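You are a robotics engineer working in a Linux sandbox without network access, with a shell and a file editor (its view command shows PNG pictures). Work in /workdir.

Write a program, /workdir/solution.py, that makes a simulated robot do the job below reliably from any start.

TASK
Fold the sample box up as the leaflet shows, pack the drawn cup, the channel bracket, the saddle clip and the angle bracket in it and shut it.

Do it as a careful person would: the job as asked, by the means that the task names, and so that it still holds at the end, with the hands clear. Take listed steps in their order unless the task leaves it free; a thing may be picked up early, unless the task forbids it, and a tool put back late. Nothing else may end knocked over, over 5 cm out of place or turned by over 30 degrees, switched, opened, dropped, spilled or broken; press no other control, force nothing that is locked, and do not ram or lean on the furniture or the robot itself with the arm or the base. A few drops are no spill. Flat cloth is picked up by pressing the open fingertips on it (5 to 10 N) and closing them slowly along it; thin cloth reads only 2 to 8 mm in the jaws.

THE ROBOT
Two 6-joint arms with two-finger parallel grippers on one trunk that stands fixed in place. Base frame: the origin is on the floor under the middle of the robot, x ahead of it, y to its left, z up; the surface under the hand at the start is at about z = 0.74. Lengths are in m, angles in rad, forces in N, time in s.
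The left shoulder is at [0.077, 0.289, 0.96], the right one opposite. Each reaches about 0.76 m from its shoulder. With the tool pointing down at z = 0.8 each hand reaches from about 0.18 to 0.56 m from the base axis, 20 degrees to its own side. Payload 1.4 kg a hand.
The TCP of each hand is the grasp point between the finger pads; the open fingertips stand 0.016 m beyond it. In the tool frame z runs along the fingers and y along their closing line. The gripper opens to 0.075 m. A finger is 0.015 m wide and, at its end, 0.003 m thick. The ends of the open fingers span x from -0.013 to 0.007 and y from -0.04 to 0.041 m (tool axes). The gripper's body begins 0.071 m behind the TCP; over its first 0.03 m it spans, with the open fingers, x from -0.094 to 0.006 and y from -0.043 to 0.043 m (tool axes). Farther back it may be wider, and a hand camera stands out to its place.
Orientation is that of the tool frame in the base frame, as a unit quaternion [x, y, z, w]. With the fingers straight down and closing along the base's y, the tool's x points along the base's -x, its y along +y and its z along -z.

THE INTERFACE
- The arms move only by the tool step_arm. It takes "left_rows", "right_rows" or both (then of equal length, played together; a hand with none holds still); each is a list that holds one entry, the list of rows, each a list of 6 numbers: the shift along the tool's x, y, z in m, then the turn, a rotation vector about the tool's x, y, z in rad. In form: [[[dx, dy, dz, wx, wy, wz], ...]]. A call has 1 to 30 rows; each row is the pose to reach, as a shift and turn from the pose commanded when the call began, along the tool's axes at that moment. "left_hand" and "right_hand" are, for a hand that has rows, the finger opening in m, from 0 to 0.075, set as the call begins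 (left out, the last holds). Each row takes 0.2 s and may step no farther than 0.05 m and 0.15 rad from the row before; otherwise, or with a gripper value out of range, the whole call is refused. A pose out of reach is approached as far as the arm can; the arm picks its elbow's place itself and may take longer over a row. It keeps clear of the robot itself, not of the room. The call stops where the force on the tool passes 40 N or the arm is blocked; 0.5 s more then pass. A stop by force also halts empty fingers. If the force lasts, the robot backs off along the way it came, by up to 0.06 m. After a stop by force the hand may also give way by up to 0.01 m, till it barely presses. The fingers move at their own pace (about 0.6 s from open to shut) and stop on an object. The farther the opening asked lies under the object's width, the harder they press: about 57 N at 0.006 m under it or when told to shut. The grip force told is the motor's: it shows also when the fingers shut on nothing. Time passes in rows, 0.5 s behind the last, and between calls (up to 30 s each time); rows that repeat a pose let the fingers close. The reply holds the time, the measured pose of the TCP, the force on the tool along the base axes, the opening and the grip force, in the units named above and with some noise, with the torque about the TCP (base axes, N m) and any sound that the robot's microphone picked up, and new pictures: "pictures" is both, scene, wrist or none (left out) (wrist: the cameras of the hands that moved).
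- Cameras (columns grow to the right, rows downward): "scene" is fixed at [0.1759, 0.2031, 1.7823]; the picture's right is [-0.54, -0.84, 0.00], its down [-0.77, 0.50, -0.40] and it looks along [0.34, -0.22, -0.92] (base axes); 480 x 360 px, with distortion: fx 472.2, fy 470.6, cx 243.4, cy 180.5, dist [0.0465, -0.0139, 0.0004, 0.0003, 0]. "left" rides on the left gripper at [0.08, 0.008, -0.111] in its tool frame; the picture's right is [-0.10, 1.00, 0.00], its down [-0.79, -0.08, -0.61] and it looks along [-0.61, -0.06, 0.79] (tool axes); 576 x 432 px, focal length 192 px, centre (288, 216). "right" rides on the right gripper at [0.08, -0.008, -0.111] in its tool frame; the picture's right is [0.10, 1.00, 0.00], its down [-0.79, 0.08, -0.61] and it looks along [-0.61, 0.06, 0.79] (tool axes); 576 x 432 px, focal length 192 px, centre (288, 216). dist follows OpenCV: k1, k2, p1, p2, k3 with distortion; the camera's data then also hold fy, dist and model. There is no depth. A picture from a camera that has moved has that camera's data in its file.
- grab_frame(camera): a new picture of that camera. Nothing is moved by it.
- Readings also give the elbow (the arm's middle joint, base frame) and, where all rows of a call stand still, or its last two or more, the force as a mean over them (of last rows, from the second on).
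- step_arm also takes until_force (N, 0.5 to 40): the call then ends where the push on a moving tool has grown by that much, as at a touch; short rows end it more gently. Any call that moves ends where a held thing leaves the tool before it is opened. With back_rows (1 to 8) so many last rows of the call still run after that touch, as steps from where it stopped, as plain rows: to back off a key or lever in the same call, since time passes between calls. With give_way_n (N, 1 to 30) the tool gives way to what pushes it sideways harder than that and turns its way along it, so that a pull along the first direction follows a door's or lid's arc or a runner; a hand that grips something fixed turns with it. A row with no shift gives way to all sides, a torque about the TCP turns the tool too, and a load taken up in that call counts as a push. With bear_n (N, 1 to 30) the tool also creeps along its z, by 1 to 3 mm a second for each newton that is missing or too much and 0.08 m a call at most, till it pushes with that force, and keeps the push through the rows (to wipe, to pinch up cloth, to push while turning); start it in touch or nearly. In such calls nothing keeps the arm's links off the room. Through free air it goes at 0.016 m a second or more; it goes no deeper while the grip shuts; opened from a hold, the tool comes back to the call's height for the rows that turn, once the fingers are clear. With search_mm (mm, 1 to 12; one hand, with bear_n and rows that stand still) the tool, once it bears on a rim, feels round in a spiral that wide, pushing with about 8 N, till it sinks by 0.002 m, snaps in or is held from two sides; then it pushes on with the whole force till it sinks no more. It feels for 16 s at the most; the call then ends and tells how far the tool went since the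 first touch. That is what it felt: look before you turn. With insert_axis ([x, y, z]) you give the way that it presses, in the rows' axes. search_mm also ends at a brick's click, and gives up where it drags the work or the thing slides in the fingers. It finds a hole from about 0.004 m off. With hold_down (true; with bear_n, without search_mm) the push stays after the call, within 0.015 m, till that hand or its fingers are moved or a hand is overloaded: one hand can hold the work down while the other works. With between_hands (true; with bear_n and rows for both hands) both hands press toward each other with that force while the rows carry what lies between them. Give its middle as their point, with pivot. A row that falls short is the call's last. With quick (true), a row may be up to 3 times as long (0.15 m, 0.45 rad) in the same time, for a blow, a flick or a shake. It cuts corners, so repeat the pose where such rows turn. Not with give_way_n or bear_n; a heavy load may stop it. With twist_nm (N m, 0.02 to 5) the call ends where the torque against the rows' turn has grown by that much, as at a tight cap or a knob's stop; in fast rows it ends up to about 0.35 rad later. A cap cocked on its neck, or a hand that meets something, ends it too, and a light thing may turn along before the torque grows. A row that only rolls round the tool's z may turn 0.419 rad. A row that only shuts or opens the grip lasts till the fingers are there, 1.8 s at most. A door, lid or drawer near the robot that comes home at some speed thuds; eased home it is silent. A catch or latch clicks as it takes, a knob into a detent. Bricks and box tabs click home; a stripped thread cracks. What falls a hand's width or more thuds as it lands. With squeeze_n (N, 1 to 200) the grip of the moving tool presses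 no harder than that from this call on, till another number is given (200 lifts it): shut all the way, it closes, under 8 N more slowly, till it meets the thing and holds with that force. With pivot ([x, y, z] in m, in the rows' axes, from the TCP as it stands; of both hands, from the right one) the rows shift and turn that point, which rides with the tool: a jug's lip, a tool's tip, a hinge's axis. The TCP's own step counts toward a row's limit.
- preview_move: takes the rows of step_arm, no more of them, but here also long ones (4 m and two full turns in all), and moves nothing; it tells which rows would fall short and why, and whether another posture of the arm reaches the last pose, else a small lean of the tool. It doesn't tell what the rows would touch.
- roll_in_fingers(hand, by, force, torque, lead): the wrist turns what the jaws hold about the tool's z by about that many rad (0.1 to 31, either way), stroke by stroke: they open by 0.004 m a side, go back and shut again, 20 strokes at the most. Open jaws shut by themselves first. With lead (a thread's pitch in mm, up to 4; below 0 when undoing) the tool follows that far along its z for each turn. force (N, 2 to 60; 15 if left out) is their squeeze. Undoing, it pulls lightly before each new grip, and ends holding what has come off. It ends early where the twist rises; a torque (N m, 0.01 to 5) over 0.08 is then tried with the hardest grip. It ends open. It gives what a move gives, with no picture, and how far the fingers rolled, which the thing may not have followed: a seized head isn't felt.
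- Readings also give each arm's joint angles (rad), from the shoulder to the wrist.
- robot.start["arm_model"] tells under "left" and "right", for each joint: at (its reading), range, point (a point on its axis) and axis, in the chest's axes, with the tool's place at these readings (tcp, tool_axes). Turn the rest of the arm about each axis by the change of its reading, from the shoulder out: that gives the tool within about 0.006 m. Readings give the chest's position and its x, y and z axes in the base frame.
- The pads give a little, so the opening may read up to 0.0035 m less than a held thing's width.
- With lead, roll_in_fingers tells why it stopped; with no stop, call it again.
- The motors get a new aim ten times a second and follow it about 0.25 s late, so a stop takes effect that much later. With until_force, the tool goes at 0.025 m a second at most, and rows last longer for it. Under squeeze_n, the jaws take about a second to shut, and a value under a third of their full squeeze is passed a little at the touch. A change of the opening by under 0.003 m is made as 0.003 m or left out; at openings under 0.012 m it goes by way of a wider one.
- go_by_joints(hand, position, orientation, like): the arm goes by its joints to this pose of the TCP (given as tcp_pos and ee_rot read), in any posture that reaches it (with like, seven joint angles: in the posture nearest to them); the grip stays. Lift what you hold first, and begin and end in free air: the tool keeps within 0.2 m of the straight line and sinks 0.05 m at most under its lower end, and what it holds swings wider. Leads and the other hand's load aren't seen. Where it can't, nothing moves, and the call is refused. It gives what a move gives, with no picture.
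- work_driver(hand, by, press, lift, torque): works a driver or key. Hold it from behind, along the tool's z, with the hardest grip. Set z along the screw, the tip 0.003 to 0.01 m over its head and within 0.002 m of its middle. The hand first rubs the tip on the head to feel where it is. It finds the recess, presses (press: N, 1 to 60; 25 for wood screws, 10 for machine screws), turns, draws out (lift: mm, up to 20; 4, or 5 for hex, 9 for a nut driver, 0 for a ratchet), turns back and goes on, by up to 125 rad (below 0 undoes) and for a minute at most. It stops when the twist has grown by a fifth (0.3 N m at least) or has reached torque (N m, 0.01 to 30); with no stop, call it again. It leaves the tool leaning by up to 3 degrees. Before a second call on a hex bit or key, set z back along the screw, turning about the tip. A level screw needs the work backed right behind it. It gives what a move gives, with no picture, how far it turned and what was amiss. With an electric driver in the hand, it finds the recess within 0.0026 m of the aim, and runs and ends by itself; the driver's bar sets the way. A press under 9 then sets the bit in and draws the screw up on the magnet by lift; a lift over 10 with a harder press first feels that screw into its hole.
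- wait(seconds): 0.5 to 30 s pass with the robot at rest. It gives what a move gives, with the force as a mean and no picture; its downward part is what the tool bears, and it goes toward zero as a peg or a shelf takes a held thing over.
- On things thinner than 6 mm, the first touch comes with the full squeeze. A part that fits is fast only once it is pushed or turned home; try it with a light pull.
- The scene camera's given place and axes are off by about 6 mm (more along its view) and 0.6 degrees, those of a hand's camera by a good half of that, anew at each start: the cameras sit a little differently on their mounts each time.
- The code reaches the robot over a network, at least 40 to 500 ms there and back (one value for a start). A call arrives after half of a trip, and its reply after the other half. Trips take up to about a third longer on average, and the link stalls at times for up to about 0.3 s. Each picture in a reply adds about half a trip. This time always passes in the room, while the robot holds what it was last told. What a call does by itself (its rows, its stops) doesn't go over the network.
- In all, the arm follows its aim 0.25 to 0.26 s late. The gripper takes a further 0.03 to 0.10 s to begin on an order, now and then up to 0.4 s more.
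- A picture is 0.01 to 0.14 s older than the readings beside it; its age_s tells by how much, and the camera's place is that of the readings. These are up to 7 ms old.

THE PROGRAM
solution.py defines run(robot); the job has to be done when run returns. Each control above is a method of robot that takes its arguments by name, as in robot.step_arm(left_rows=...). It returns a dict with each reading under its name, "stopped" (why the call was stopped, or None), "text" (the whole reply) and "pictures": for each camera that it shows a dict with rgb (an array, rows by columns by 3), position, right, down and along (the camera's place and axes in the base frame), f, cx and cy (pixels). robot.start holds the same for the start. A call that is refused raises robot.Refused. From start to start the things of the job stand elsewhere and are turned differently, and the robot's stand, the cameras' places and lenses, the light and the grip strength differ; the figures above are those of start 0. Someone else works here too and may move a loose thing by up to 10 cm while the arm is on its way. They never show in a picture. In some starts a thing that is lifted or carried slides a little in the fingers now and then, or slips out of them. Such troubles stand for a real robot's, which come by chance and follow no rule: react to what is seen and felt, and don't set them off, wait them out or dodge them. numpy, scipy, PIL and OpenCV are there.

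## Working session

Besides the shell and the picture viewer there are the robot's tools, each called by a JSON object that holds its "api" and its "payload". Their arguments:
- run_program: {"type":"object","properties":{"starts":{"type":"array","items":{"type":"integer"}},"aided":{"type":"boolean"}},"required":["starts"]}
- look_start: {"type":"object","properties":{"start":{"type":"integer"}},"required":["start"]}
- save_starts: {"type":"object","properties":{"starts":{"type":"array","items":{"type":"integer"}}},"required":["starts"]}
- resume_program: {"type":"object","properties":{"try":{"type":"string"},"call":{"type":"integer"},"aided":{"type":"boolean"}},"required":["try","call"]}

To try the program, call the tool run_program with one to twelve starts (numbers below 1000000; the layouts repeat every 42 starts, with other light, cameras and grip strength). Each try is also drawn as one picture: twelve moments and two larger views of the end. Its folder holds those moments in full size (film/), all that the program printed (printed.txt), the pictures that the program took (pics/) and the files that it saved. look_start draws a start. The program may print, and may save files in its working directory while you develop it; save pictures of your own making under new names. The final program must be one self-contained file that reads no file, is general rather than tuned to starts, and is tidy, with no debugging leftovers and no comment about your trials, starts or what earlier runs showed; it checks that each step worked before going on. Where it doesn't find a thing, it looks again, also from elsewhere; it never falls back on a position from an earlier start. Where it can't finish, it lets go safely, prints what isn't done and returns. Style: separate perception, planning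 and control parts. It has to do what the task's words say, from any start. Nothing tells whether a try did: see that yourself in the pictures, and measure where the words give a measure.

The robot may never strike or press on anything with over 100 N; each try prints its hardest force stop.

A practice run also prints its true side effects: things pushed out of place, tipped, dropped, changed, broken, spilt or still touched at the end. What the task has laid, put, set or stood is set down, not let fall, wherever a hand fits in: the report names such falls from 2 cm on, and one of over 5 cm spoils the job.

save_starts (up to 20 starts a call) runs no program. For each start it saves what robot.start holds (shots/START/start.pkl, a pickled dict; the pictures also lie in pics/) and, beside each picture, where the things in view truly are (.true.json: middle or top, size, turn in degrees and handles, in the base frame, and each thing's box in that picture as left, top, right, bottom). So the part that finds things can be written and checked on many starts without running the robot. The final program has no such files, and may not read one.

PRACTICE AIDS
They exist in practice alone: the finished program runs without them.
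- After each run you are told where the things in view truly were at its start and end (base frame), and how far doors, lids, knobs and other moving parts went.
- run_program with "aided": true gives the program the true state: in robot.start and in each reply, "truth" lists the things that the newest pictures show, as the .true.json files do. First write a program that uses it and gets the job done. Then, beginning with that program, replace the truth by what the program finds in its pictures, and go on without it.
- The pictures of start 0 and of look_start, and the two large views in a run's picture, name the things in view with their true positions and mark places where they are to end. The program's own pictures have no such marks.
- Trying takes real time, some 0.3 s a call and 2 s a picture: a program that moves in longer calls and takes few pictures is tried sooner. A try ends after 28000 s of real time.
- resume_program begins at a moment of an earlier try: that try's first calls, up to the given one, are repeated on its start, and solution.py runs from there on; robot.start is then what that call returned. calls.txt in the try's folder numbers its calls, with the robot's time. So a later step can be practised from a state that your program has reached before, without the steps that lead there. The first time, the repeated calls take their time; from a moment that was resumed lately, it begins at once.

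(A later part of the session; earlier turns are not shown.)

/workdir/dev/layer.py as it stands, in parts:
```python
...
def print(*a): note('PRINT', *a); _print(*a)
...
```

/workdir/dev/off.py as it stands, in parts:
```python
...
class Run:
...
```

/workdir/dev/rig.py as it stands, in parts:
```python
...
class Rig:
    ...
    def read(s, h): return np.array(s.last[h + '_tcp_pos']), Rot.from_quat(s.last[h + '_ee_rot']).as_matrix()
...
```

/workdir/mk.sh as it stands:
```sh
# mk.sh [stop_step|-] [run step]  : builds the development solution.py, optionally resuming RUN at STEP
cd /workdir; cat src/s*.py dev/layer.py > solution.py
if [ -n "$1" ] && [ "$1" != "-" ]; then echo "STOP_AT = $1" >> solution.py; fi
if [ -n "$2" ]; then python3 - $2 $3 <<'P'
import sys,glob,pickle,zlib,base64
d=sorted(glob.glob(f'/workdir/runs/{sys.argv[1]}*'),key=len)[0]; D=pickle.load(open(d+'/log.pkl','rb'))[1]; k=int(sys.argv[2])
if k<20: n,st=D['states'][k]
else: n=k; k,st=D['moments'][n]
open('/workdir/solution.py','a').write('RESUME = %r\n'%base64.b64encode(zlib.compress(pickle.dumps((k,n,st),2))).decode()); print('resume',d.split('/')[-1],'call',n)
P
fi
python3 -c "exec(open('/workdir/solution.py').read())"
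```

```bash
cd /workdir; cut -c1-150 runs/065_start31/notes.txt; python3 - <<'P'
exec(open('/workdir/dev/off.py').read())
r=Run('065_start31')
print([(i+623,t['tilt']) for i,(n,kw,rep) in enumerate(r.log) for t in rep.get('truth') or [] if t['name']=='sample box' and t.get('tilt')])
P
n=$(grep lift_by_wing runs/065_start31/notes.txt | head -1 | sed -E 's/^\[([0-9]+).*/\1/'); X=1 python3 tmp/lg.py 065_start31 l $((n+3)) $((n+8)) bw lid
```

```text
[622 t1198] === 7 raise the back wall
[627 t1210] look r1 q0.91:188 at 392,-145,0 err 0,2,0 w4 fr=90(90) ri=85(93) in=95(86) fl=65(64) ns=88(90) nfe=90(90) nbe=95(95) nw=97(99) fs=90(90) f
[627 t1210] slide front
[639 t1228] look r2 q0.90:198 at 386,-20,-0 err -0,2,-0 w1 ri=85(92) in=95(88)
[642 t1232] look r3 q0.88:178 at 385,-20,-0 err -0,2,-0 w2 ri=85(92) in=95(88)
[652 t1250] look l1 q0.94:154 at 385,-21,-0 err -1,-0,-0 w1 ri=85(91) in=95(89) ba=-1 li=2(-0)
[652 t1250] lift_by_wing
[663 t1277] look l2 q0.90:150 at 385,-20,-0 err -2,-1,-1 w0 ri=85(92) in=95(89) ba=23 li=-1(-1) nw=97(90)
[670 t1296] look r4 q0.80:140 at 387,-17,-0 err 1,2,-0 w4 ri=85(91) in=95(88)
[679 t1313] look l3 q0.90:147 at 385,-19,-1 err -2,1,-1 w1 ri=85(94) in=95(86) ba=23 li=-2(-2) nw=97(90)
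[681 t1323] sweep 20
[693 t1349] ease_back 20
[700 t1366] look r5 q0.91:149 at 386,-17,-0 err -0,2,-0 w0 ri=85(94) in=95(85) ba=40(43) li=8
[700 t1366] cpu 10
[(656, 3), (657, 3), (658, 1)]
655 s7 G -78,209,29 at -81,210,28 F 0,0,0 ft 0,-1,4 g2 rot 0,0,0 ap154 sl0.81 | 0,0
656 s13 G -78,85,133 at -83,110,135 F 0,0,0 ft -4,9,-3 g2 rot 2,5,0 ap20 sl0.19 | 64,-8
657 w0 G -78,85,133 at -83,109,133 F 0,0,0 ft -2,5,-3 g2 rot 2,5,0 ap20 sl0.19 | 64,-8
658 s6 G -78,154,111 at -78,150,108 F 0,0,0 ft 2,-3,-1 g2 rot 0,-2,0 ap73 sl0.56 | 42,3
659 s3 G -78,154,111 at -78,151,109 F 0,0,0 ft 1,-2,-1 g30 rot 0,-2,0 ap73 sl0.55 | 23,-1
660 s3 G -78,141,195 at -81,143,192 F 0,0,0 ft -2,1,-2 g30 rot 1,-1,0 ap70 sl0.22 | 23,-1
```

```bash
cd /workdir && grep -B3 "left the tool" runs/064_start*/notes.txt | cut -c1-170; grep -h "(\([2-9][0-9]\|1[0-9][0-9]\)mm" runs/064_start*/notes.txt | head -5; grep -c "locate" runs/064_start*/notes.txt | tr '\n' ' '; sed -n '/=== 1/,/=== 2/p' runs/064_start2/notes.txt | cut -c1-150 | head -20; sh mk.sh && echo "MAX_TRIES=3" >> solution.py && cp -r src tmp/src_run066
```

```text
runs/064_start16/notes.txt-[368 t703] crease_rim
runs/064_start16/notes.txt-[392 t744] look r30 q0.83:155 at 387,-58,-0 err 3,-2,0 w1 fr=56(52) ri=36(49) in=26(12)
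runs/064_start16/notes.txt-[392 t744] roll_over
runs/064_start16/notes.txt:[401 t762]    > stopped in row 3 (right hand): the held thing left the tool; the commanded pose is now the measured one
--
runs/064_start31/notes.txt-[340 t654] crease_rim
runs/064_start31/notes.txt-[366 t697] look r30 q0.85:115 at 389,-50,0 err -1,-2,-1 w1 fr=56(52) ri=33(49) in=28(10)
runs/064_start31/notes.txt-[366 t697] roll_over
runs/064_start31/notes.txt:[375 t715]    > stopped in row 3 (right hand): the held thing left the tool; the commanded pose is now the measured one
[72 t119] parts l11 ang 0.59 689,329 (162mm -25d)
[85 t141] parts l15 ang 0.58 695,330 (167mm -17d)
[164 t283] parts r14 dra 0.83 445,-518 (5mm 1d) cha 0.47 487,-418 (20mm 2d)
[141 t221] parts r15 dra 0.46 481,-407 (29mm 0d) cha 0.74 381,-478 (5mm -0d)
runs/064_start11/notes.txt:0 runs/064_start13/notes.txt:0 runs/064_start16/notes.txt:1 runs/064_start18/notes.txt:1 runs/064_start2/notes.txt:1 runs/064_start21/notes.txt:0 runs/064_start23/notes.txt:4 runs/064_start26/notes.txt:0 runs/064_start31/notes.txt:0 runs/064_start4/notes.txt:0 runs/064_start41/notes.txt:1 runs/064_start7/notes.txt:0 [68 t117] === 1 make room
[68 t117] locate angle bracket
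[71 t130] parts l11
[74 t135] parts l12 ang 0.58 563,499 (8mm 1d)
[78 t144] parts r11 dra 0.73 410,-286 (3mm -1d)
[78 t144] take r dra w40 tilt0
[88 t157]    took True 39.1
[89 t159] set_down r dra w40 tilt0
[99 t170] parts r12 dra 0.77 303,-399 (5mm -2d)
[103 t179] parts l13 ang 0.63 563,496 (6mm -2d)
[103 t179] take l ang w2 tilt24
[113 t191]    took True 0.8
[114 t194] set_down l ang w2 tilt24
[123 t204] parts l14 ang 0.71 444,483 (4mm 2d)
[127 t213] parts r13 cha 0.82 580,-124 (2mm 0d)
[127 t213] take r cha w30 tilt24
[137 t226]    took True 29.4
[138 t230] set_down r cha w30 tilt24
[147 t239] parts r14 cha 0.85 458,-401 (3mm 0d)
[147 t239] === 2 fold up the sides
```

{"api": "run_program", "payload": {"starts": [15,27,37,10,12,14,17,19,20,22,24,25], "aided": true}}

```text
start 15: the program ran to its end; ended at 1649 s after 853 calls; force stops 0; side effects: none; picture: runs/066_start15/film.png
truly, at the start (base frame, m): sample box middle [0.416, -0.036, 0.741], turned 9.0 degrees; drawn cup middle [0.247, -0.015, 0.749], turned -166.0 degrees; sample box inside top [0.416, -0.034, 0.743], turned 9.0 degrees; channel bracket middle [0.419, -0.388, 0.749], turned 82.0 degrees; saddle clip middle [0.335, 0.357, 0.749], turned 29.0 degrees; angle bracket middle [0.482, 0.333, 0.749], turned -163.0 degrees; sample box left front ear middle [0.323, -0.16, 0.741], turned to -0.0 degrees (shut 90.0, open 0.0); sample box left lid wing middle [0.282, 0.158, 0.741], turned to 0.0 degrees (shut 90.0, open 0.0); sample box left side middle [0.305, -0.054, 0.741], turned to 0.0 degrees (shut 90.0, open 0.0); sample box lid middle [0.382, 0.171, 0.741], turned to 0.0 degrees (shut 90.0, open 0.0); sample box left back ear middle [0.288, 0.051, 0.741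], turned to 0.0 degrees (shut 90.0, open 0.0); sample box front wall middle [0.433, -0.142, 0.741], turned to -0.0 degrees (shut 90.0, open 0.0); sample box wall top middle [0.438, -0.17, 0.741], turned to -0.0 degrees (shut 90.0, open 0.0); sample box lid flap middle [0.367, 0.267, 0.741], turned to 0.0 degrees (shut 90.0, open 0.0); sample box inner wall middle [0.442, -0.198, 0.741], turned to -0.0 degrees (shut 90.0, open 0.0); sample box back wall middle [0.399, 0.07, 0.741], turned to -0.0 degrees (shut 90.0, open 0.0)
truly, at the end (base frame, m): sample box middle [0.386, -0.027, 0.741], turned 0.0 degrees; channel bracket middle [0.357, -0.046, 0.752], turned 127.0 degrees; sample box wall top middle [0.387, -0.106, 0.792], turned to 93.2 degrees (shut 90.0, open 0.0); sample box front wall middle [0.387, -0.109, 0.767], turned to 89.5 degrees (shut 90.0, open 0.0); sample box inner wall middle [0.387, -0.102, 0.767], turned to 86.0 degrees (shut 90.0, open 0.0); sample box lid flap middle [0.387, -0.097, 0.768], turned to 86.0 degrees (shut 90.0, open 0.0); sample box left back ear middle [0.328, 0.051, 0.767], turned to 90.0 degrees (shut 90.0, open 0.0); sample box back wall middle [0.386, 0.055, 0.767], turned to 87.7 degrees (shut 90.0, open 0.0); sample box left side middle [0.3, -0.028, 0.767], turned to 89.6 degrees (shut 90.0, open 0.0); sample box left lid wing middle [0.305, -0.023, 0.771], turned to 90.8 degrees (shut 90.0, open 0.0); sample box lid middle [0.386, -0.02, 0.791], turned to 93.8 degrees (shut 90.0, open 0.0)
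truly, parts that move: sample box left front ear turns from 90 (shut) to 0 (open) degrees: -0 at the start, -12.7 to 152.2 on the way, 89.6 at the end; sample box left lid wing turns from 90 (shut) to 0 (open) degrees: 0 at the start, 0 to 166.7 on the way, 90.8 at the end; sample box left side turns from 90 (shut) to 0 (open) degrees: 0 at the start, 0 to 140.7 on the way, 89.6 at the end; sample box lid turns from 90 (shut) to 0 (open) degrees: 0 at the start, -1.3 to 93.8 on the way, 93.8 at the end; sample box left back ear turns from 90 (shut) to 0 (open) degrees: 0 at the start, -12.7 to 160.5 on the way, 90 at the end; sample box front wall turns from 90 (shut) to 0 (open) degrees: -0 at the start, -0.3 to 90.8 on the way, 89.5 at the end; sample box wall top turns from 90 (shut) to 0 (open) degrees: -0 at the start, -0.1 to 98 on the way, 93.2 at the end; sample box lid flap turns from 90 (shut) to 0 (open) degrees: 0 at the start, 0 to 112.4 on the way, 86 at the end
The box is folded, packed and shut.

start 27: the program ran to its end; ended at 1719 s after 972 calls; force stops 1, the hardest at 40 N; side effects: none; picture: runs/066_start27/film.png
truly, at the start (base frame, m): sample box middle [0.423, -0.107, 0.741], turned 18.0 degrees; drawn cup middle [0.277, -0.318, 0.749], turned -113.0 degrees; sample box inside top [0.423, -0.106, 0.743], turned 18.0 degrees; channel bracket middle [0.242, -0.244, 0.749], turned 36.0 degrees; saddle clip middle [0.302, 0.288, 0.749], turned 107.0 degrees; angle bracket middle [0.386, 0.381, 0.749], turned -159.0 degrees; sample box left side middle [0.317, -0.142, 0.741], turned to 0.0 degrees (shut 90.0, open 0.0); sample box lid flap middle [0.33, 0.185, 0.741], turned to 0.0 degrees (shut 90.0,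 open 0.0); sample box lid middle [0.36, 0.092, 0.741], turned to 0.0 degrees (shut 90.0, open 0.0); sample box left back ear middle [0.284, -0.04, 0.741], turned to 0.0 degrees (shut 90.0, open 0.0); sample box right lid wing middle [0.455, 0.126, 0.741], turned to 0.0 degrees (shut 90.0, open 0.0); sample box left front ear middle [0.35, -0.244, 0.741], turned to -0.0 degrees (shut 90.0, open 0.0); sample box left lid wing middle [0.262, 0.064, 0.741], turned to 0.0 degrees (shut 90.0, open 0.0); sample box back wall middle [0.391, -0.005, 0.741], turned to -0.0 degrees (shut 90.0, open 0.0); sample box front wall middle [0.456, -0.21, 0.741], turned to -0.0 degrees (shut 90.0, open 0.0); sample box right back ear middle [0.498, 0.028, 0.741], turned to 0.0 degrees (shut 90.0, open 0.0)
truly, at the end (base frame, m): sample box middle [0.375, -0.039, 0.741], turned -3.0 degrees; channel bracket middle [0.343, -0.057, 0.752], turned 126.0 degrees; sample box wall top middle [0.372, -0.117, 0.792], turned to 93.9 degrees (shut 90.0, open 0.0); sample box front wall middle [0.372, -0.121, 0.767], turned to 89.5 degrees (shut 90.0, open 0.0); sample box inner wall middle [0.372, -0.114, 0.767], turned to 85.3 degrees (shut 90.0, open 0.0); sample box lid flap middle [0.372, -0.109, 0.767], turned to 85.7 degrees (shut 90.0, open 0.0); sample box left back ear middle [0.321, 0.042, 0.767], turned to 90.0 degrees (shut 90.0, open 0.0); sample box back wall middle [0.379, 0.044, 0.767], turned to 87.7 degrees (shut 90.0, open 0.0); sample box left side middle [0.289, -0.035, 0.767], turned to 89.7 degrees (shut 90.0, open 0.0); sample box left lid wing middle [0.294, -0.031, 0.77], turned to 90.6 degrees (shut 90.0, open 0.0); sample box lid middle [0.376, -0.032, 0.79],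 turned to 94.1 degrees (shut 90.0, open 0.0)
truly, parts that move: sample box left side turns from 90 (shut) to 0 (open) degrees: 0 at the start, 0 to 147.8 on the way, 89.7 at the end; sample box lid flap turns from 90 (shut) to 0 (open) degrees: 0 at the start, 0 to 113.4 on the way, 85.7 at the end; sample box lid turns from 90 (shut) to 0 (open) degrees: 0 at the start, -1 to 94.1 on the way, 94.1 at the end; sample box left back ear turns from 90 (shut) to 0 (open) degrees: 0 at the start, -32 to 161.5 on the way, 90 at the end; sample box right lid wing turns from 90 (shut) to 0 (open) degrees: 0 at the start, 0 to 170.9 on the way, 99.7 at the end; sample box left front ear turns from 90 (shut) to 0 (open) degrees: -0 at the start, -32.1 to 151.4 on the way, 89.6 at the end; sample box left lid wing turns from 90 (shut) to 0 (open) degrees: 0 at the start, 0 to 170.7 on the way, 90.6 at the end; sample box back wall turns from 90 (shut) to 0 (open) degrees: -0 at the start, -1.2 to 90.6 on the way, 87.7 at the end
Trying to turn in the front ears: stopped in row 3 (left hand): the force on the tool passed its limit at 40 N (the readings are from after the stop); the commanded pose is now the measured one
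Trying to fold the wings and the flap: stopped in row 4 (left hand): the arm was blocked (hand on something outside); the commanded pose is now the measured one
Trying to fold the wings and the flap: stopped in row 7 (left hand): the arm was blocked (hand on something outside); the commanded pose is now the measured one
The box is folded, packed and shut.

start 37: the program ran to its end; ended at 1704 s after 933 calls; force stops 0; side effects: none; picture: runs/066_start37/film.png
truly, at the start (base frame, m): sample box middle [0.497, 0.041, 0.741], turned 13.0 degrees; drawn cup middle [0.347, -0.312, 0.749], turned 88.0 degrees; sample box inside top [0.497, 0.043, 0.743], turned 13.0 degrees; channel bracket middle [0.292, 0.073, 0.749], turned -42.0 degrees; saddle clip middle [0.282, 0.434, 0.749], turned 80.0 degrees; angle bracket middle [0.284, 0.32, 0.749], turned 102.0 degrees; sample box lid flap middle [0.427, 0.34, 0.741], turned to 0.0 degrees (shut 90.0, open 0.0); sample box left lid wing middle [0.349, 0.225, 0.741], turned to 0.0 degrees (shut 90.0, open 0.0); sample box lid middle [0.449, 0.245, 0.741], turned to 0.0 degrees (shut 90.0, open 0.0); sample box left side middle [0.388, 0.016, 0.741], turned to 0.0 degrees (shut 90.0, open 0.0); sample box left front ear middle [0.412, -0.089, 0.741], turned to -0.0 degrees (shut 90.0, open 0.0); sample box right lid wing middle [0.547, 0.272, 0.741], turned to 0.0 degrees (shut 90.0, open 0.0); sample box left back ear middle [0.363, 0.12, 0.741], turned to 0.0 degrees (shut 90.0, open 0.0); sample box back wall middle [0.472, 0.146, 0.741], turned to -0.0 degrees (shut 90.0, open 0.0); sample box right back ear middle [0.581, 0.171, 0.741], turned to 0.0 degrees (shut 90.0, open 0.0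); sample box front wall middle [0.521, -0.063, 0.741], turned to -0.0 degrees (shut 90.0, open 0.0)
truly, at the end (base frame, m): sample box middle [0.389, -0.025, 0.741], turned 0.0 degrees; sample box inside top [0.389, -0.023, 0.743], turned 0.0 degrees; angle bracket middle [0.356, -0.048, 0.752], turned 146.0 degrees; sample box wall top middle [0.39, -0.103, 0.792], turned to 93.0 degrees (shut 90.0, open 0.0); sample box front wall middle [0.39, -0.106, 0.767], turned to 89.5 degrees (shut 90.0, open 0.0); sample box inner wall middle [0.39, -0.099, 0.767], turned to 86.2 degrees (shut 90.0, open 0.0); sample box lid flap middle [0.39, -0.095, 0.768], turned to 86.1 degrees (shut 90.0, open 0.0); sample box left back ear middle [0.331, 0.053, 0.767], turned to 90.0 degrees (shut 90.0, open 0.0); sample box back wall middle [0.389, 0.058, 0.767], turned to 87.7 degrees (shut 90.0, open 0.0); sample box left side middle [0.303, -0.025, 0.767], turned to 89.6 degrees (shut 90.0, open 0.0); sample box left lid wing middle [0.308, -0.021, 0.771], turned to 91.0 degrees (shut 90.0, open 0.0); sample box lid middle [0.389, -0.017, 0.791], turned to 93.6 degrees (shut 90.0, open 0.0)
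truly, parts that move: sample box lid flap turns from 90 (shut) to 0 (open) degrees: 0 at the start, 0 to 113.7 on the way, 86.1 at the end; sample box left lid wing turns from 90 (shut) to 0 (open) degrees: 0 at the start, 0 to 168.4 on the way, 91 at the end; sample box lid turns from 90 (shut) to 0 (open) degrees: 0 at the start, -1.3 to 93.6 on the way, 93.6 at the end; sample box left side turns from 90 (shut) to 0 (open) degrees: 0 at the start, 0 to 142.2 on the way, 89.6 at the end; sample box left front ear turns from 90 (shut) to 0 (open) degrees: -0 at the start, -16.6 to 151.4 on the way, 89.6 at the end; sample box right lid wing turns from 90 (shut) to 0 (open) degrees: 0 at the start, 0 to 172 on the way, 99.7 at the end; sample box left back ear turns from 90 (shut) to 0 (open) degrees: 0 at the start, -16.5 to 160.6 on the way, 90 at the end; sample box back wall turns from 90 (shut) to 0 (open) degrees: -0 at the start, -0.7 to 90.6 on the way, 87.7 at the end
Trying to fold the wings and the flap: stopped in row 7 (left hand): the arm was blocked (hand on something outside); the commanded pose is now the measured one
The box is folded, packed and shut.

start 10: the program ran to its end; ended at 1667 s after 915 calls; force stops 0; side effects: none; picture: runs/066_start10/film.png
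truly, at the start (base frame, m): sample box middle [0.448, 0.032, 0.741], turned -163.0 degrees; drawn cup middle [0.322, -0.174, 0.749], turned 35.0 degrees; sample box inside top [0.449, 0.03, 0.743], turned -163.0 degrees; channel bracket middle [0.44, -0.405, 0.749], turned -15.0 degrees; saddle clip middle [0.635, 0.299, 0.749], turned -175.0 degrees; angle bracket middle [0.395, 0.443, 0.749], turned -74.0 degrees; sample box right front ear middle [0.31, 0.103, 0.741], turned to -0.0 degrees (shut 90.0, open 0.0); sample box right back ear middle [0.371, -0.102, 0.741], turned to 0.0 degrees (shut 90.0, open 0.0); sample box right side middle [0.341, 0.0, 0.741], turned to 0.0 degrees (shut 90.0, open 0.0); sample box wall top middle [0.41, 0.162, 0.741], turned to -0.0 degrees (shut 90.0, open 0.0); sample box front wall middle [0.418, 0.135, 0.741], turned to -0.0 degrees (shut 90.0, open 0.0); sample box inner wall middle [0.402, 0.19, 0.741], turned to -0.0 degrees (shut 90.0, open 0.0); sample box right lid wing middle [0.411, -0.201, 0.741], turned to 0.0 degrees (shut 90.0, open 0.0); sample box back wall middle [0.479, -0.071, 0.741], turned to -0.0 degrees (shut 90.0, open 0.0); sample box lid middle [0.508, -0.169, 0.741], turned to 0.0 degrees (shut 90.0, open 0.0); sample box left front ear middle [0.525, 0.167, 0.741], turned to -0.0 degrees (shut 90.0, open 0.0)
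truly, at the end (base frame, m): sample box middle [0.382, 0.023, 0.741], turned -180.0 degrees; sample box inside top [0.382, 0.021, 0.743], turned -180.0 degrees; sample box wall top middle [0.382, 0.101, 0.792], turned to 92.0 degrees (shut 90.0, open 0.0); sample box front wall middle [0.382, 0.105, 0.767], turned to 89.4 degrees (shut 90.0, open 0.0); sample box inner wall middle [0.382, 0.097, 0.767], turned to 87.2 degrees (shut 90.0, open 0.0); sample box lid flap middle [0.382, 0.093, 0.771], turned to 87.2 degrees (shut 90.0, open 0.0); sample box right back ear middle [0.324, -0.056, 0.767], turned to 89.7 degrees (shut 90.0, open 0.0); sample box back wall middle [0.382, -0.06, 0.767], turned to 87.5 degrees (shut 90.0, open 0.0); sample box right side middle [0.295, 0.023, 0.767], turned to 89.5 degrees (shut 90.0, open 0.0); sample box right lid wing middle [0.3, 0.019, 0.773], turned to 90.6 degrees (shut 90.0, open 0.0); sample box lid middle [0.382, 0.016, 0.792], turned to 92.5 degrees (shut 90.0, open 0.0)
truly, parts that move: sample box right front ear turns from 90 (shut) to 0 (open) degrees: -0 at the start, -12.8 to 151.4 on the way, 89.6 at the end; sample box right back ear turns from 90 (shut) to 0 (open) degrees: 0 at the start, -12.8 to 161.3 on the way, 89.7 at the end; sample box right side turns from 90 (shut) to 0 (open) degrees: 0 at the start, 0 to 140.8 on the way, 89.5 at the end; sample box wall top turns from 90 (shut) to 0 (open) degrees: -0 at the start, -0.2 to 98.2 on the way, 92 at the end; sample box front wall turns from 90 (shut) to 0 (open) degrees: -0 at the start, -0.3 to 92.2 on the way, 89.4 at the end; sample box inner wall turns from 90 (shut) to 0 (open) degrees: -0 at the start, -0 to 111.7 on the way, 87.2 at the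 end; sample box right lid wing turns from 90 (shut) to 0 (open) degrees: 0 at the start, 0 to 170.3 on the way, 90.6 at the end; sample box back wall turns from 90 (shut) to 0 (open) degrees: -0 at the start, -1.3 to 90.5 on the way, 87.5 at the end
Trying to fold up the sides: stopped in row 7 (left hand): the arm was blocked; the commanded pose is now the measured one
The box is folded, packed and shut.

start 12: the program ran to its end; ended at 1653 s after 965 calls; force stops 2, the hardest at 40 N; side effects: none; picture: runs/066_start12/film.png
truly, at the start (base frame, m): sample box middle [0.503, 0.117, 0.741], turned -180.0 degrees; drawn cup middle [0.37, -0.236, 0.749], turned -26.0 degrees; sample box inside top [0.503, 0.115, 0.743], turned -180.0 degrees; channel bracket middle [0.561, -0.33, 0.749], turned 167.0 degrees; saddle clip middle [0.315, 0.312, 0.749], turned -105.0 degrees; angle bracket middle [0.468, 0.432, 0.749], turned 115.0 degrees; sample box right front ear middle [0.391, 0.224, 0.741], turned to -0.0 degrees (shut 90.0, open 0.0); sample box right lid wing middle [0.402, -0.096, 0.741], turned to 0.0 degrees (shut 90.0, open 0.0); sample box right side middle [0.391, 0.116, 0.741], turned to 0.0 degrees (shut 90.0, open 0.0); sample box right back ear middle [0.391, 0.01, 0.741], turned to 0.0 degrees (shut 90.0, open 0.0); sample box front wall middle [0.503, 0.224, 0.741], turned to -0.0 degrees (shut 90.0, open 0.0); sample box wall top middle [0.503, 0.253, 0.741], turned to -0.0 degrees (shut 90.0, open 0.0); sample box inner wall middle [0.503, 0.281, 0.741], turned to -0.0 degrees (shut 90.0, open 0.0); sample box lid middle [0.503, -0.093, 0.741], turned to 0.0 degrees (shut 90.0, open 0.0); sample box lid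 flap middle [0.503, -0.19, 0.741], turned to 0.0 degrees (shut 90.0, open 0.0); sample box back wall middle [0.503, 0.009, 0.741], turned to -0.0 degrees (shut 90.0, open 0.0)
truly, at the end (base frame, m): sample box middle [0.385, 0.023, 0.741], turned -178.0 degrees; sample box inside top [0.385, 0.021, 0.743], turned -178.0 degrees; sample box wall top middle [0.383, 0.101, 0.792], turned to 92.4 degrees (shut 90.0, open 0.0); sample box front wall middle [0.382, 0.105, 0.767], turned to 89.4 degrees (shut 90.0, open 0.0); sample box inner wall middle [0.383, 0.097, 0.767], turned to 86.8 degrees (shut 90.0, open 0.0); sample box lid flap middle [0.383, 0.093, 0.769], turned to 86.5 degrees (shut 90.0, open 0.0); sample box right back ear middle [0.33, -0.057, 0.767], turned to 90.0 degrees (shut 90.0, open 0.0); sample box back wall middle [0.388, -0.06, 0.767], turned to 87.6 degrees (shut 90.0, open 0.0); sample box right side middle [0.298, 0.02, 0.767], turned to 89.6 degrees (shut 90.0, open 0.0); sample box right lid wing middle [0.304, 0.016, 0.772], turned to 90.8 degrees (shut 90.0, open 0.0); sample box lid middle [0.385, 0.016, 0.791], turned to 93.2 degrees (shut 90.0, open 0.0)
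truly, parts that move: sample box right front ear turns from 90 (shut) to 0 (open) degrees: -0 at the start, -13.9 to 151.4 on the way, 89.6 at the end; sample box right lid wing turns from 90 (shut) to 0 (open) degrees: 0 at the start, 0 to 169.5 on the way, 90.8 at the end; sample box right side turns from 90 (shut) to 0 (open) degrees: 0 at the start, 0 to 141.3 on the way, 89.6 at the end; sample box right back ear turns from 90 (shut) to 0 (open) degrees: 0 at the start, -13.9 to 160.6 on the way, 90 at the end; sample box front wall turns from 90 (shut) to 0 (open) degrees: -0 at the start, -0.3 to 90.8 on the way, 89.4 at the end; sample box wall top turns from 90 (shut) to 0 (open) degrees: -0 at the start, -0.2 to 97.6 on the way, 92.4 at the end; sample box inner wall turns from 90 (shut) to 0 (open) degrees: -0 at the start, -0 to 110.5 on the way, 86.8 at the end; sample box lid turns from 90 (shut) to 0 (open) degrees: 0 at the start, -5.5 to 93.2 on the way, 93.2 at the end
Trying to fold up the sides: stopped in row 5 (left hand): the force on the tool passed its limit at 40 N (the readings are from after the stop); the commanded pose is now the measured one
Trying to roll and lock the front wall: stopped in row 10 (left hand): the force on the tool passed its limit at 40 N (the readings are from after the stop); the commanded pose is now the measured one
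The box is folded, packed and shut.

start 14: the program ran to its end; ended at 2012 s after 988 calls; force stops 0; side effects: none; picture: runs/066_start14/film.png
truly, at the start (base frame, m): sample box middle [0.516, 0.026, 0.741], turned -171.0 degrees; drawn cup middle [0.366, -0.269, 0.749], turned -133.0 degrees; sample box inside top [0.516, 0.024, 0.743], turned -171.0 degrees; channel bracket middle [0.315, -0.079, 0.749], turned 124.0 degrees; saddle clip middle [0.397, 0.327, 0.749], turned 91.0 degrees; angle bracket middle [0.647, 0.261, 0.749], turned -119.0 degrees; sample box right front ear middle [0.389, 0.115, 0.741], turned to -0.0 degrees (shut 90.0, open 0.0); sample box inner wall middle [0.491, 0.188, 0.741], turned to -0.0 degrees (shut 90.0, open 0.0); sample box wall top middle [0.495, 0.16, 0.741], turned to -0.0 degrees (shut 90.0, open 0.0); sample box front wall middle [0.499, 0.132, 0.741], turned to -0.0 degrees (shut 90.0, open 0.0); sample box right back ear middle [0.421, -0.097, 0.741], turned to 0.0 degrees (shut 90.0, open 0.0); sample box right side middle [0.405, 0.009, 0.741], turned to 0.0 degrees (shut 90.0, open 0.0); sample box right lid wing middle [0.448, -0.2, 0.741], turned to 0.0 degrees (shut 90.0, open 0.0); sample box left front ear middle [0.61, 0.149, 0.741], turned to -0.0 degrees (shut 90.0, open 0.0); sample box back wall middle [0.532, -0.08, 0.741], turned to -0.0 degrees (shut 90.0, open 0.0); sample box lid middle [0.548, -0.181, 0.741], turned to 0.0 degrees (shut 90.0, open 0.0)
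truly, at the end (base frame, m): sample box middle [0.382, 0.013, 0.741], turned 178.0 degrees; sample box inside top [0.382, 0.011, 0.743], turned 178.0 degrees; sample box wall top middle [0.385, 0.091, 0.792], turned to 91.1 degrees (shut 90.0, open 0.0); sample box front wall middle [0.385, 0.094, 0.767], turned to 89.4 degrees (shut 90.0, open 0.0); sample box inner wall middle [0.385, 0.087, 0.767], turned to 88.1 degrees (shut 90.0, open 0.0); sample box lid flap middle [0.385, 0.084, 0.765], turned to 88.0 degrees (shut 90.0, open 0.0); sample box right back ear middle [0.322, -0.064, 0.767], turned to 89.8 degrees (shut 90.0, open 0.0); sample box back wall middle [0.38, -0.069, 0.767], turned to 90.2 degrees (shut 90.0, open 0.0); sample box right side middle [0.296, 0.015, 0.767], turned to 89.5 degrees (shut 90.0, open 0.0); sample box right lid wing middle [0.301, 0.013, 0.77], turned to 91.2 degrees (shut 90.0, open 0.0); sample box lid middle [0.382, 0.008, 0.789], turned to 92.2 degrees (shut 90.0, open 0.0)
truly, parts that move: sample box right front ear turns from 90 (shut) to 0 (open) degrees: -0 at the start, -11 to 151.1 on the way, 89.6 at the end; sample box inner wall turns from 90 (shut) to 0 (open) degrees: -0 at the start, -0 to 109.9 on the way, 88.1 at the end; sample box wall top turns from 90 (shut) to 0 (open) degrees: -0 at the start, -0.2 to 97.9 on the way, 91.1 at the end; sample box front wall turns from 90 (shut) to 0 (open) degrees: -0 at the start, -0.3 to 92.2 on the way, 89.4 at the end; sample box right back ear turns from 90 (shut) to 0 (open) degrees: 0 at the start, -10.9 to 159.9 on the way, 89.8 at the end; sample box right side turns from 90 (shut) to 0 (open) degrees: 0 at the start, 0 to 139.9 on the way, 89.5 at the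 end; sample box right lid wing turns from 90 (shut) to 0 (open) degrees: 0 at the start, 0 to 166.1 on the way, 91.2 at the end; sample box left front ear turns from 90 (shut) to 0 (open) degrees: -0 at the start, -21.3 to 151.6 on the way, 89.6 at the end
Trying to fold up the sides: stopped in row 7 (left hand): the arm was blocked; the commanded pose is now the measured one
Trying to fold the wings and the flap: stopped in row 7 (right hand): the arm was blocked (hand on something outside); the commanded pose is now the measured one
The box is folded, packed and shut.

start 17: the program ran to its end; ended at 1505 s after 918 calls; force stops 0; side effects: none; picture: runs/066_start17/film.png
truly, at the start (base frame, m): sample box middle [0.525, 0.058, 0.741], turned -179.0 degrees; drawn cup middle [0.375, -0.236, 0.749], turned 172.0 degrees; sample box inside top [0.525, 0.057, 0.743], turned -179.0 degrees; channel bracket middle [0.3, -0.068, 0.749], turned -173.0 degrees; saddle clip middle [0.532, 0.391, 0.749], turned -126.0 degrees; angle bracket middle [0.361, 0.381, 0.749], turned -128.0 degrees; sample box right front ear middle [0.411, 0.164, 0.741], turned to -0.0 degrees (shut 90.0, open 0.0); sample box right side middle [0.413, 0.057, 0.741], turned to 0.0 degrees (shut 90.0, open 0.0); sample box inner wall middle [0.522, 0.223, 0.741], turned to -0.0 degrees (shut 90.0, open 0.0); sample box wall top middle [0.523, 0.195, 0.741], turned to -0.0 degrees (shut 90.0, open 0.0); sample box front wall middle [0.523, 0.166, 0.741], turned to -0.0 degrees (shut 90.0, open 0.0); sample box right back ear middle [0.414, -0.05, 0.741], turned to 0.0 degrees (shut 90.0, open 0.0); sample box right lid wing middle [0.426, -0.156, 0.741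], turned to 0.0 degrees (shut 90.0, open 0.0); sample box back wall middle [0.526, -0.049, 0.741], turned to -0.0 degrees (shut 90.0, open 0.0); sample box left front ear middle [0.635, 0.168, 0.741], turned to -0.0 degrees (shut 90.0, open 0.0); sample box lid middle [0.528, -0.151, 0.741], turned to 0.0 degrees (shut 90.0, open 0.0)
truly, at the end (base frame, m): sample box middle [0.378, 0.017, 0.741], turned 178.0 degrees; sample box inside top [0.378, 0.015, 0.743], turned 178.0 degrees; sample box wall top middle [0.38, 0.095, 0.792], turned to 92.8 degrees (shut 90.0, open 0.0); sample box front wall middle [0.38, 0.099, 0.767], turned to 89.5 degrees (shut 90.0, open 0.0); sample box inner wall middle [0.38, 0.091, 0.767], turned to 86.4 degrees (shut 90.0, open 0.0); sample box lid flap middle [0.38, 0.087, 0.766], turned to 86.4 degrees (shut 90.0, open 0.0); sample box right back ear middle [0.318, -0.06, 0.767], turned to 89.8 degrees (shut 90.0, open 0.0); sample box back wall middle [0.376, -0.065, 0.767], turned to 88.6 degrees (shut 90.0, open 0.0); sample box right side middle [0.291, 0.019, 0.767], turned to 89.6 degrees (shut 90.0, open 0.0); sample box right lid wing middle [0.296, 0.015, 0.77], turned to 90.4 degrees (shut 90.0, open 0.0); sample box lid middle [0.378, 0.01, 0.79], turned to 93.5 degrees (shut 90.0, open 0.0)
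truly, parts that move: sample box right front ear turns from 90 (shut) to 0 (open) degrees: -0 at the start, -14.6 to 151.5 on the way, 89.6 at the end; sample box right side turns from 90 (shut) to 0 (open) degrees: 0 at the start, 0 to 141.6 on the way, 89.6 at the end; sample box inner wall turns from 90 (shut) to 0 (open) degrees: -0 at the start, -1.5 to 111 on the way, 86.4 at the end; sample box wall top turns from 90 (shut) to 0 (open) degrees: -0 at the start, -0.2 to 98.3 on the way, 92.8 at the end; sample box front wall turns from 90 (shut) to 0 (open) degrees: -0 at the start, -0.3 to 91.5 on the way, 89.5 at the end; sample box right back ear turns from 90 (shut) to 0 (open) degrees: 0 at the start, -14.6 to 161.4 on the way, 89.8 at the end; sample box right lid wing turns from 90 (shut) to 0 (open) degrees: 0 at the start, 0 to 166.6 on the way, 90.4 at the end; sample box back wall turns from 90 (shut) to 0 (open) degrees: -0 at the start, -1.3 to 90.6 on the way, 88.6 at the end
Trying to fold the wings and the flap: stopped in row 7 (right hand): the arm was blocked (hand on something outside); the commanded pose is now the measured one
The box is folded, packed and shut.

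start 19: the program ran to its end; ended at 1613 s after 846 calls; force stops 0; side effects: none; picture: runs/066_start19/film.png
truly, at the start (base frame, m): sample box middle [0.457, 0.129, 0.741], turned 160.0 degrees; drawn cup middle [0.448, -0.347, 0.749], turned 71.0 degrees; sample box inside top [0.457, 0.128, 0.743], turned 160.0 degrees; channel bracket middle [0.316, -0.353, 0.749], turned -85.0 degrees; saddle clip middle [0.285, 0.274, 0.749], turned 44.0 degrees; angle bracket middle [0.283, 0.378, 0.749], turned -16.0 degrees; sample box right front ear middle [0.389, 0.269, 0.741], turned to -0.0 degrees (shut 90.0, open 0.0); sample box right side middle [0.352, 0.168, 0.741], turned to 0.0 degrees (shut 90.0, open 0.0); sample box lid flap middle [0.351, -0.158, 0.741], turned to 0.0 degrees (shut 90.0, open 0.0); sample box right lid wing middle [0.288, -0.035, 0.741], turned to 0.0 degrees (shut 90.0, open 0.0); sample box lid middle [0.385, -0.067, 0.741], turned to 0.0 degrees (shut 90.0, open 0.0); sample box front wall middle [0.494, 0.23, 0.741], turned to -0.0 degrees (shut 90.0, open 0.0); sample box wall top middle [0.504, 0.257, 0.741], turned to -0.0 degrees (shut 90.0, open 0.0); sample box right back ear middle [0.315, 0.068, 0.741], turned to 0.0 degrees (shut 90.0, open 0.0); sample box inner wall middle [0.514, 0.284, 0.741], turned to -0.0 degrees (shut 90.0, open 0.0); sample box left lid wing middle [0.479, -0.105, 0.741], turned to 0.0 degrees (shut 90.0, open 0.0)
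truly, at the end (base frame, m): sample box middle [0.376, 0.029, 0.741], turned -179.0 degrees; sample box inside top [0.376, 0.028, 0.743], turned -179.0 degrees; sample box wall top middle [0.375, 0.108, 0.792], turned to 93.7 degrees (shut 90.0, open 0.0); sample box front wall middle [0.374, 0.111, 0.767], turned to 89.5 degrees (shut 90.0, open 0.0); sample box inner wall middle [0.375, 0.104, 0.767], turned to 85.5 degrees (shut 90.0, open 0.0); sample box lid flap middle [0.375, 0.1, 0.769], turned to 86.4 degrees (shut 90.0, open 0.0); sample box right back ear middle [0.32, -0.05, 0.767], turned to 90.0 degrees (shut 90.0, open 0.0); sample box back wall middle [0.378, -0.053, 0.767], turned to 87.6 degrees (shut 90.0, open 0.0); sample box right side middle [0.29, 0.028, 0.767], turned to 89.7 degrees (shut 90.0, open 0.0); sample box right lid wing middle [0.295, 0.023, 0.772], turned to 91.0 degrees (shut 90.0, open 0.0); sample box lid middle [0.376, 0.022, 0.791], turned to 93.3 degrees (shut 90.0, open 0.0)
truly, parts that move: sample box right front ear turns from 90 (shut) to 0 (open) degrees: -0 at the start, -11.8 to 151.3 on the way, 89.6 at the end; sample box right side turns from 90 (shut) to 0 (open) degrees: 0 at the start, 0 to 140.3 on the way, 89.7 at the end; sample box lid flap turns from 90 (shut) to 0 (open) degrees: 0 at the start, 0 to 113.6 on the way, 86.4 at the end; sample box right lid wing turns from 90 (shut) to 0 (open) degrees: 0 at the start, 0 to 168.4 on the way, 91 at the end; sample box lid turns from 90 (shut) to 0 (open) degrees: 0 at the start, -1.3 to 93.3 on the way, 93.3 at the end; sample box front wall turns from 90 (shut) to 0 (open) degrees: -0 at the start, -0.2 to 90.8 on the way, 89.5 at the end; sample box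 wall top turns from 90 (shut) to 0 (open) degrees: -0 at the start, -0.2 to 98.3 on the way, 93.7 at the end; sample box right back ear turns from 90 (shut) to 0 (open) degrees: 0 at the start, -11.8 to 161 on the way, 90 at the end
The box is folded, packed and shut.

start 20: the program ran to its end; ended at 1559 s after 972 calls; force stops 0; side effects: none; picture: runs/066_start20/film.png
truly, at the start (base frame, m): sample box middle [0.436, -0.017, 0.741], turned -9.0 degrees; drawn cup middle [0.485, -0.259, 0.749], turned -121.0 degrees; sample box inside top [0.436, -0.016, 0.743], turned -9.0 degrees; channel bracket middle [0.591, -0.241, 0.749], turned -2.0 degrees; saddle clip middle [0.405, 0.378, 0.749], turned 79.0 degrees; angle bracket middle [0.326, 0.326, 0.749], turned -46.0 degrees; sample box left lid wing middle [0.369, 0.208, 0.741], turned to 0.0 degrees (shut 90.0, open 0.0); sample box left back ear middle [0.342, 0.106, 0.741], turned to 0.0 degrees (shut 90.0, open 0.0); sample box lid middle [0.469, 0.189, 0.741], turned to 0.0 degrees (shut 90.0, open 0.0); sample box back wall middle [0.453, 0.089, 0.741], turned to -0.0 degrees (shut 90.0, open 0.0); sample box lid flap middle [0.484, 0.286, 0.741], turned to 0.0 degrees (shut 90.0, open 0.0); sample box left side middle [0.325, 0.0, 0.741], turned to 0.0 degrees (shut 90.0, open 0.0); sample box right lid wing middle [0.57, 0.177, 0.741], turned to 0.0 degrees (shut 90.0, open 0.0); sample box right back ear middle [0.563, 0.071, 0.741], turned to 0.0 degrees (shut 90.0, open 0.0); sample box right side middle [0.547, -0.035, 0.741], turned to 0.0 degrees (shut 90.0, open 0.0); sample box left front ear middle [0.309, -0.106, 0.741], turned to -0.0 degrees (shut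 90.0, open 0.0)
truly, at the end (base frame, m): sample box middle [0.374, -0.047, 0.741], turned -3.0 degrees; sample box inside top [0.374, -0.045, 0.743], turned -3.0 degrees; channel bracket middle [0.342, -0.069, 0.752], turned 118.0 degrees; sample box wall top middle [0.37, -0.125, 0.792], turned to 93.8 degrees (shut 90.0, open 0.0); sample box front wall middle [0.37, -0.129, 0.767], turned to 89.5 degrees (shut 90.0, open 0.0); sample box inner wall middle [0.37, -0.122, 0.767], turned to 85.4 degrees (shut 90.0, open 0.0); sample box lid flap middle [0.371, -0.117, 0.768], turned to 86.1 degrees (shut 90.0, open 0.0); sample box left back ear middle [0.32, 0.034, 0.767], turned to 90.0 degrees (shut 90.0, open 0.0); sample box back wall middle [0.378, 0.036, 0.767], turned to 87.6 degrees (shut 90.0, open 0.0); sample box left side middle [0.288, -0.043, 0.767], turned to 89.7 degrees (shut 90.0, open 0.0); sample box left lid wing middle [0.293, -0.039, 0.771], turned to 91.2 degrees (shut 90.0, open 0.0); sample box lid middle [0.374, -0.04, 0.791], turned to 93.7 degrees (shut 90.0, open 0.0)
truly, parts that move: sample box left lid wing turns from 90 (shut) to 0 (open) degrees: 0 at the start, 0 to 169.2 on the way, 91.2 at the end; sample box left back ear turns from 90 (shut) to 0 (open) degrees: 0 at the start, -37.7 to 160.5 on the way, 90 at the end; sample box lid turns from 90 (shut) to 0 (open) degrees: 0 at the start, -1.2 to 93.7 on the way, 93.7 at the end; sample box back wall turns from 90 (shut) to 0 (open) degrees: -0 at the start, -1 to 90.5 on the way, 87.6 at the end; sample box lid flap turns from 90 (shut) to 0 (open) degrees: 0 at the start, 0 to 114.4 on the way, 86.1 at the end; sample box left side turns from 90 (shut) to 0 (open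) degrees: 0 at the start, 0 to 149.2 on the way, 89.7 at the end; sample box right lid wing turns from 90 (shut) to 0 (open) degrees: 0 at the start, 0 to 171.6 on the way, 99.1 at the end; sample box right back ear turns from 90 (shut) to 0 (open) degrees: 0 at the start, -31.6 to 154.9 on the way, 89.5 at the end
Trying to make room: the channel bracket does not stay in its place
Trying to fold the wings and the flap: stopped in row 7 (left hand): the arm was blocked (hand on something outside); the commanded pose is now the measured one
The box is folded, packed and shut.

start 22: the program ran to its end; ended at 858 s after 509 calls; force stops 1, the hardest at 40 N; side effects: none; picture: runs/066_start22/film.png
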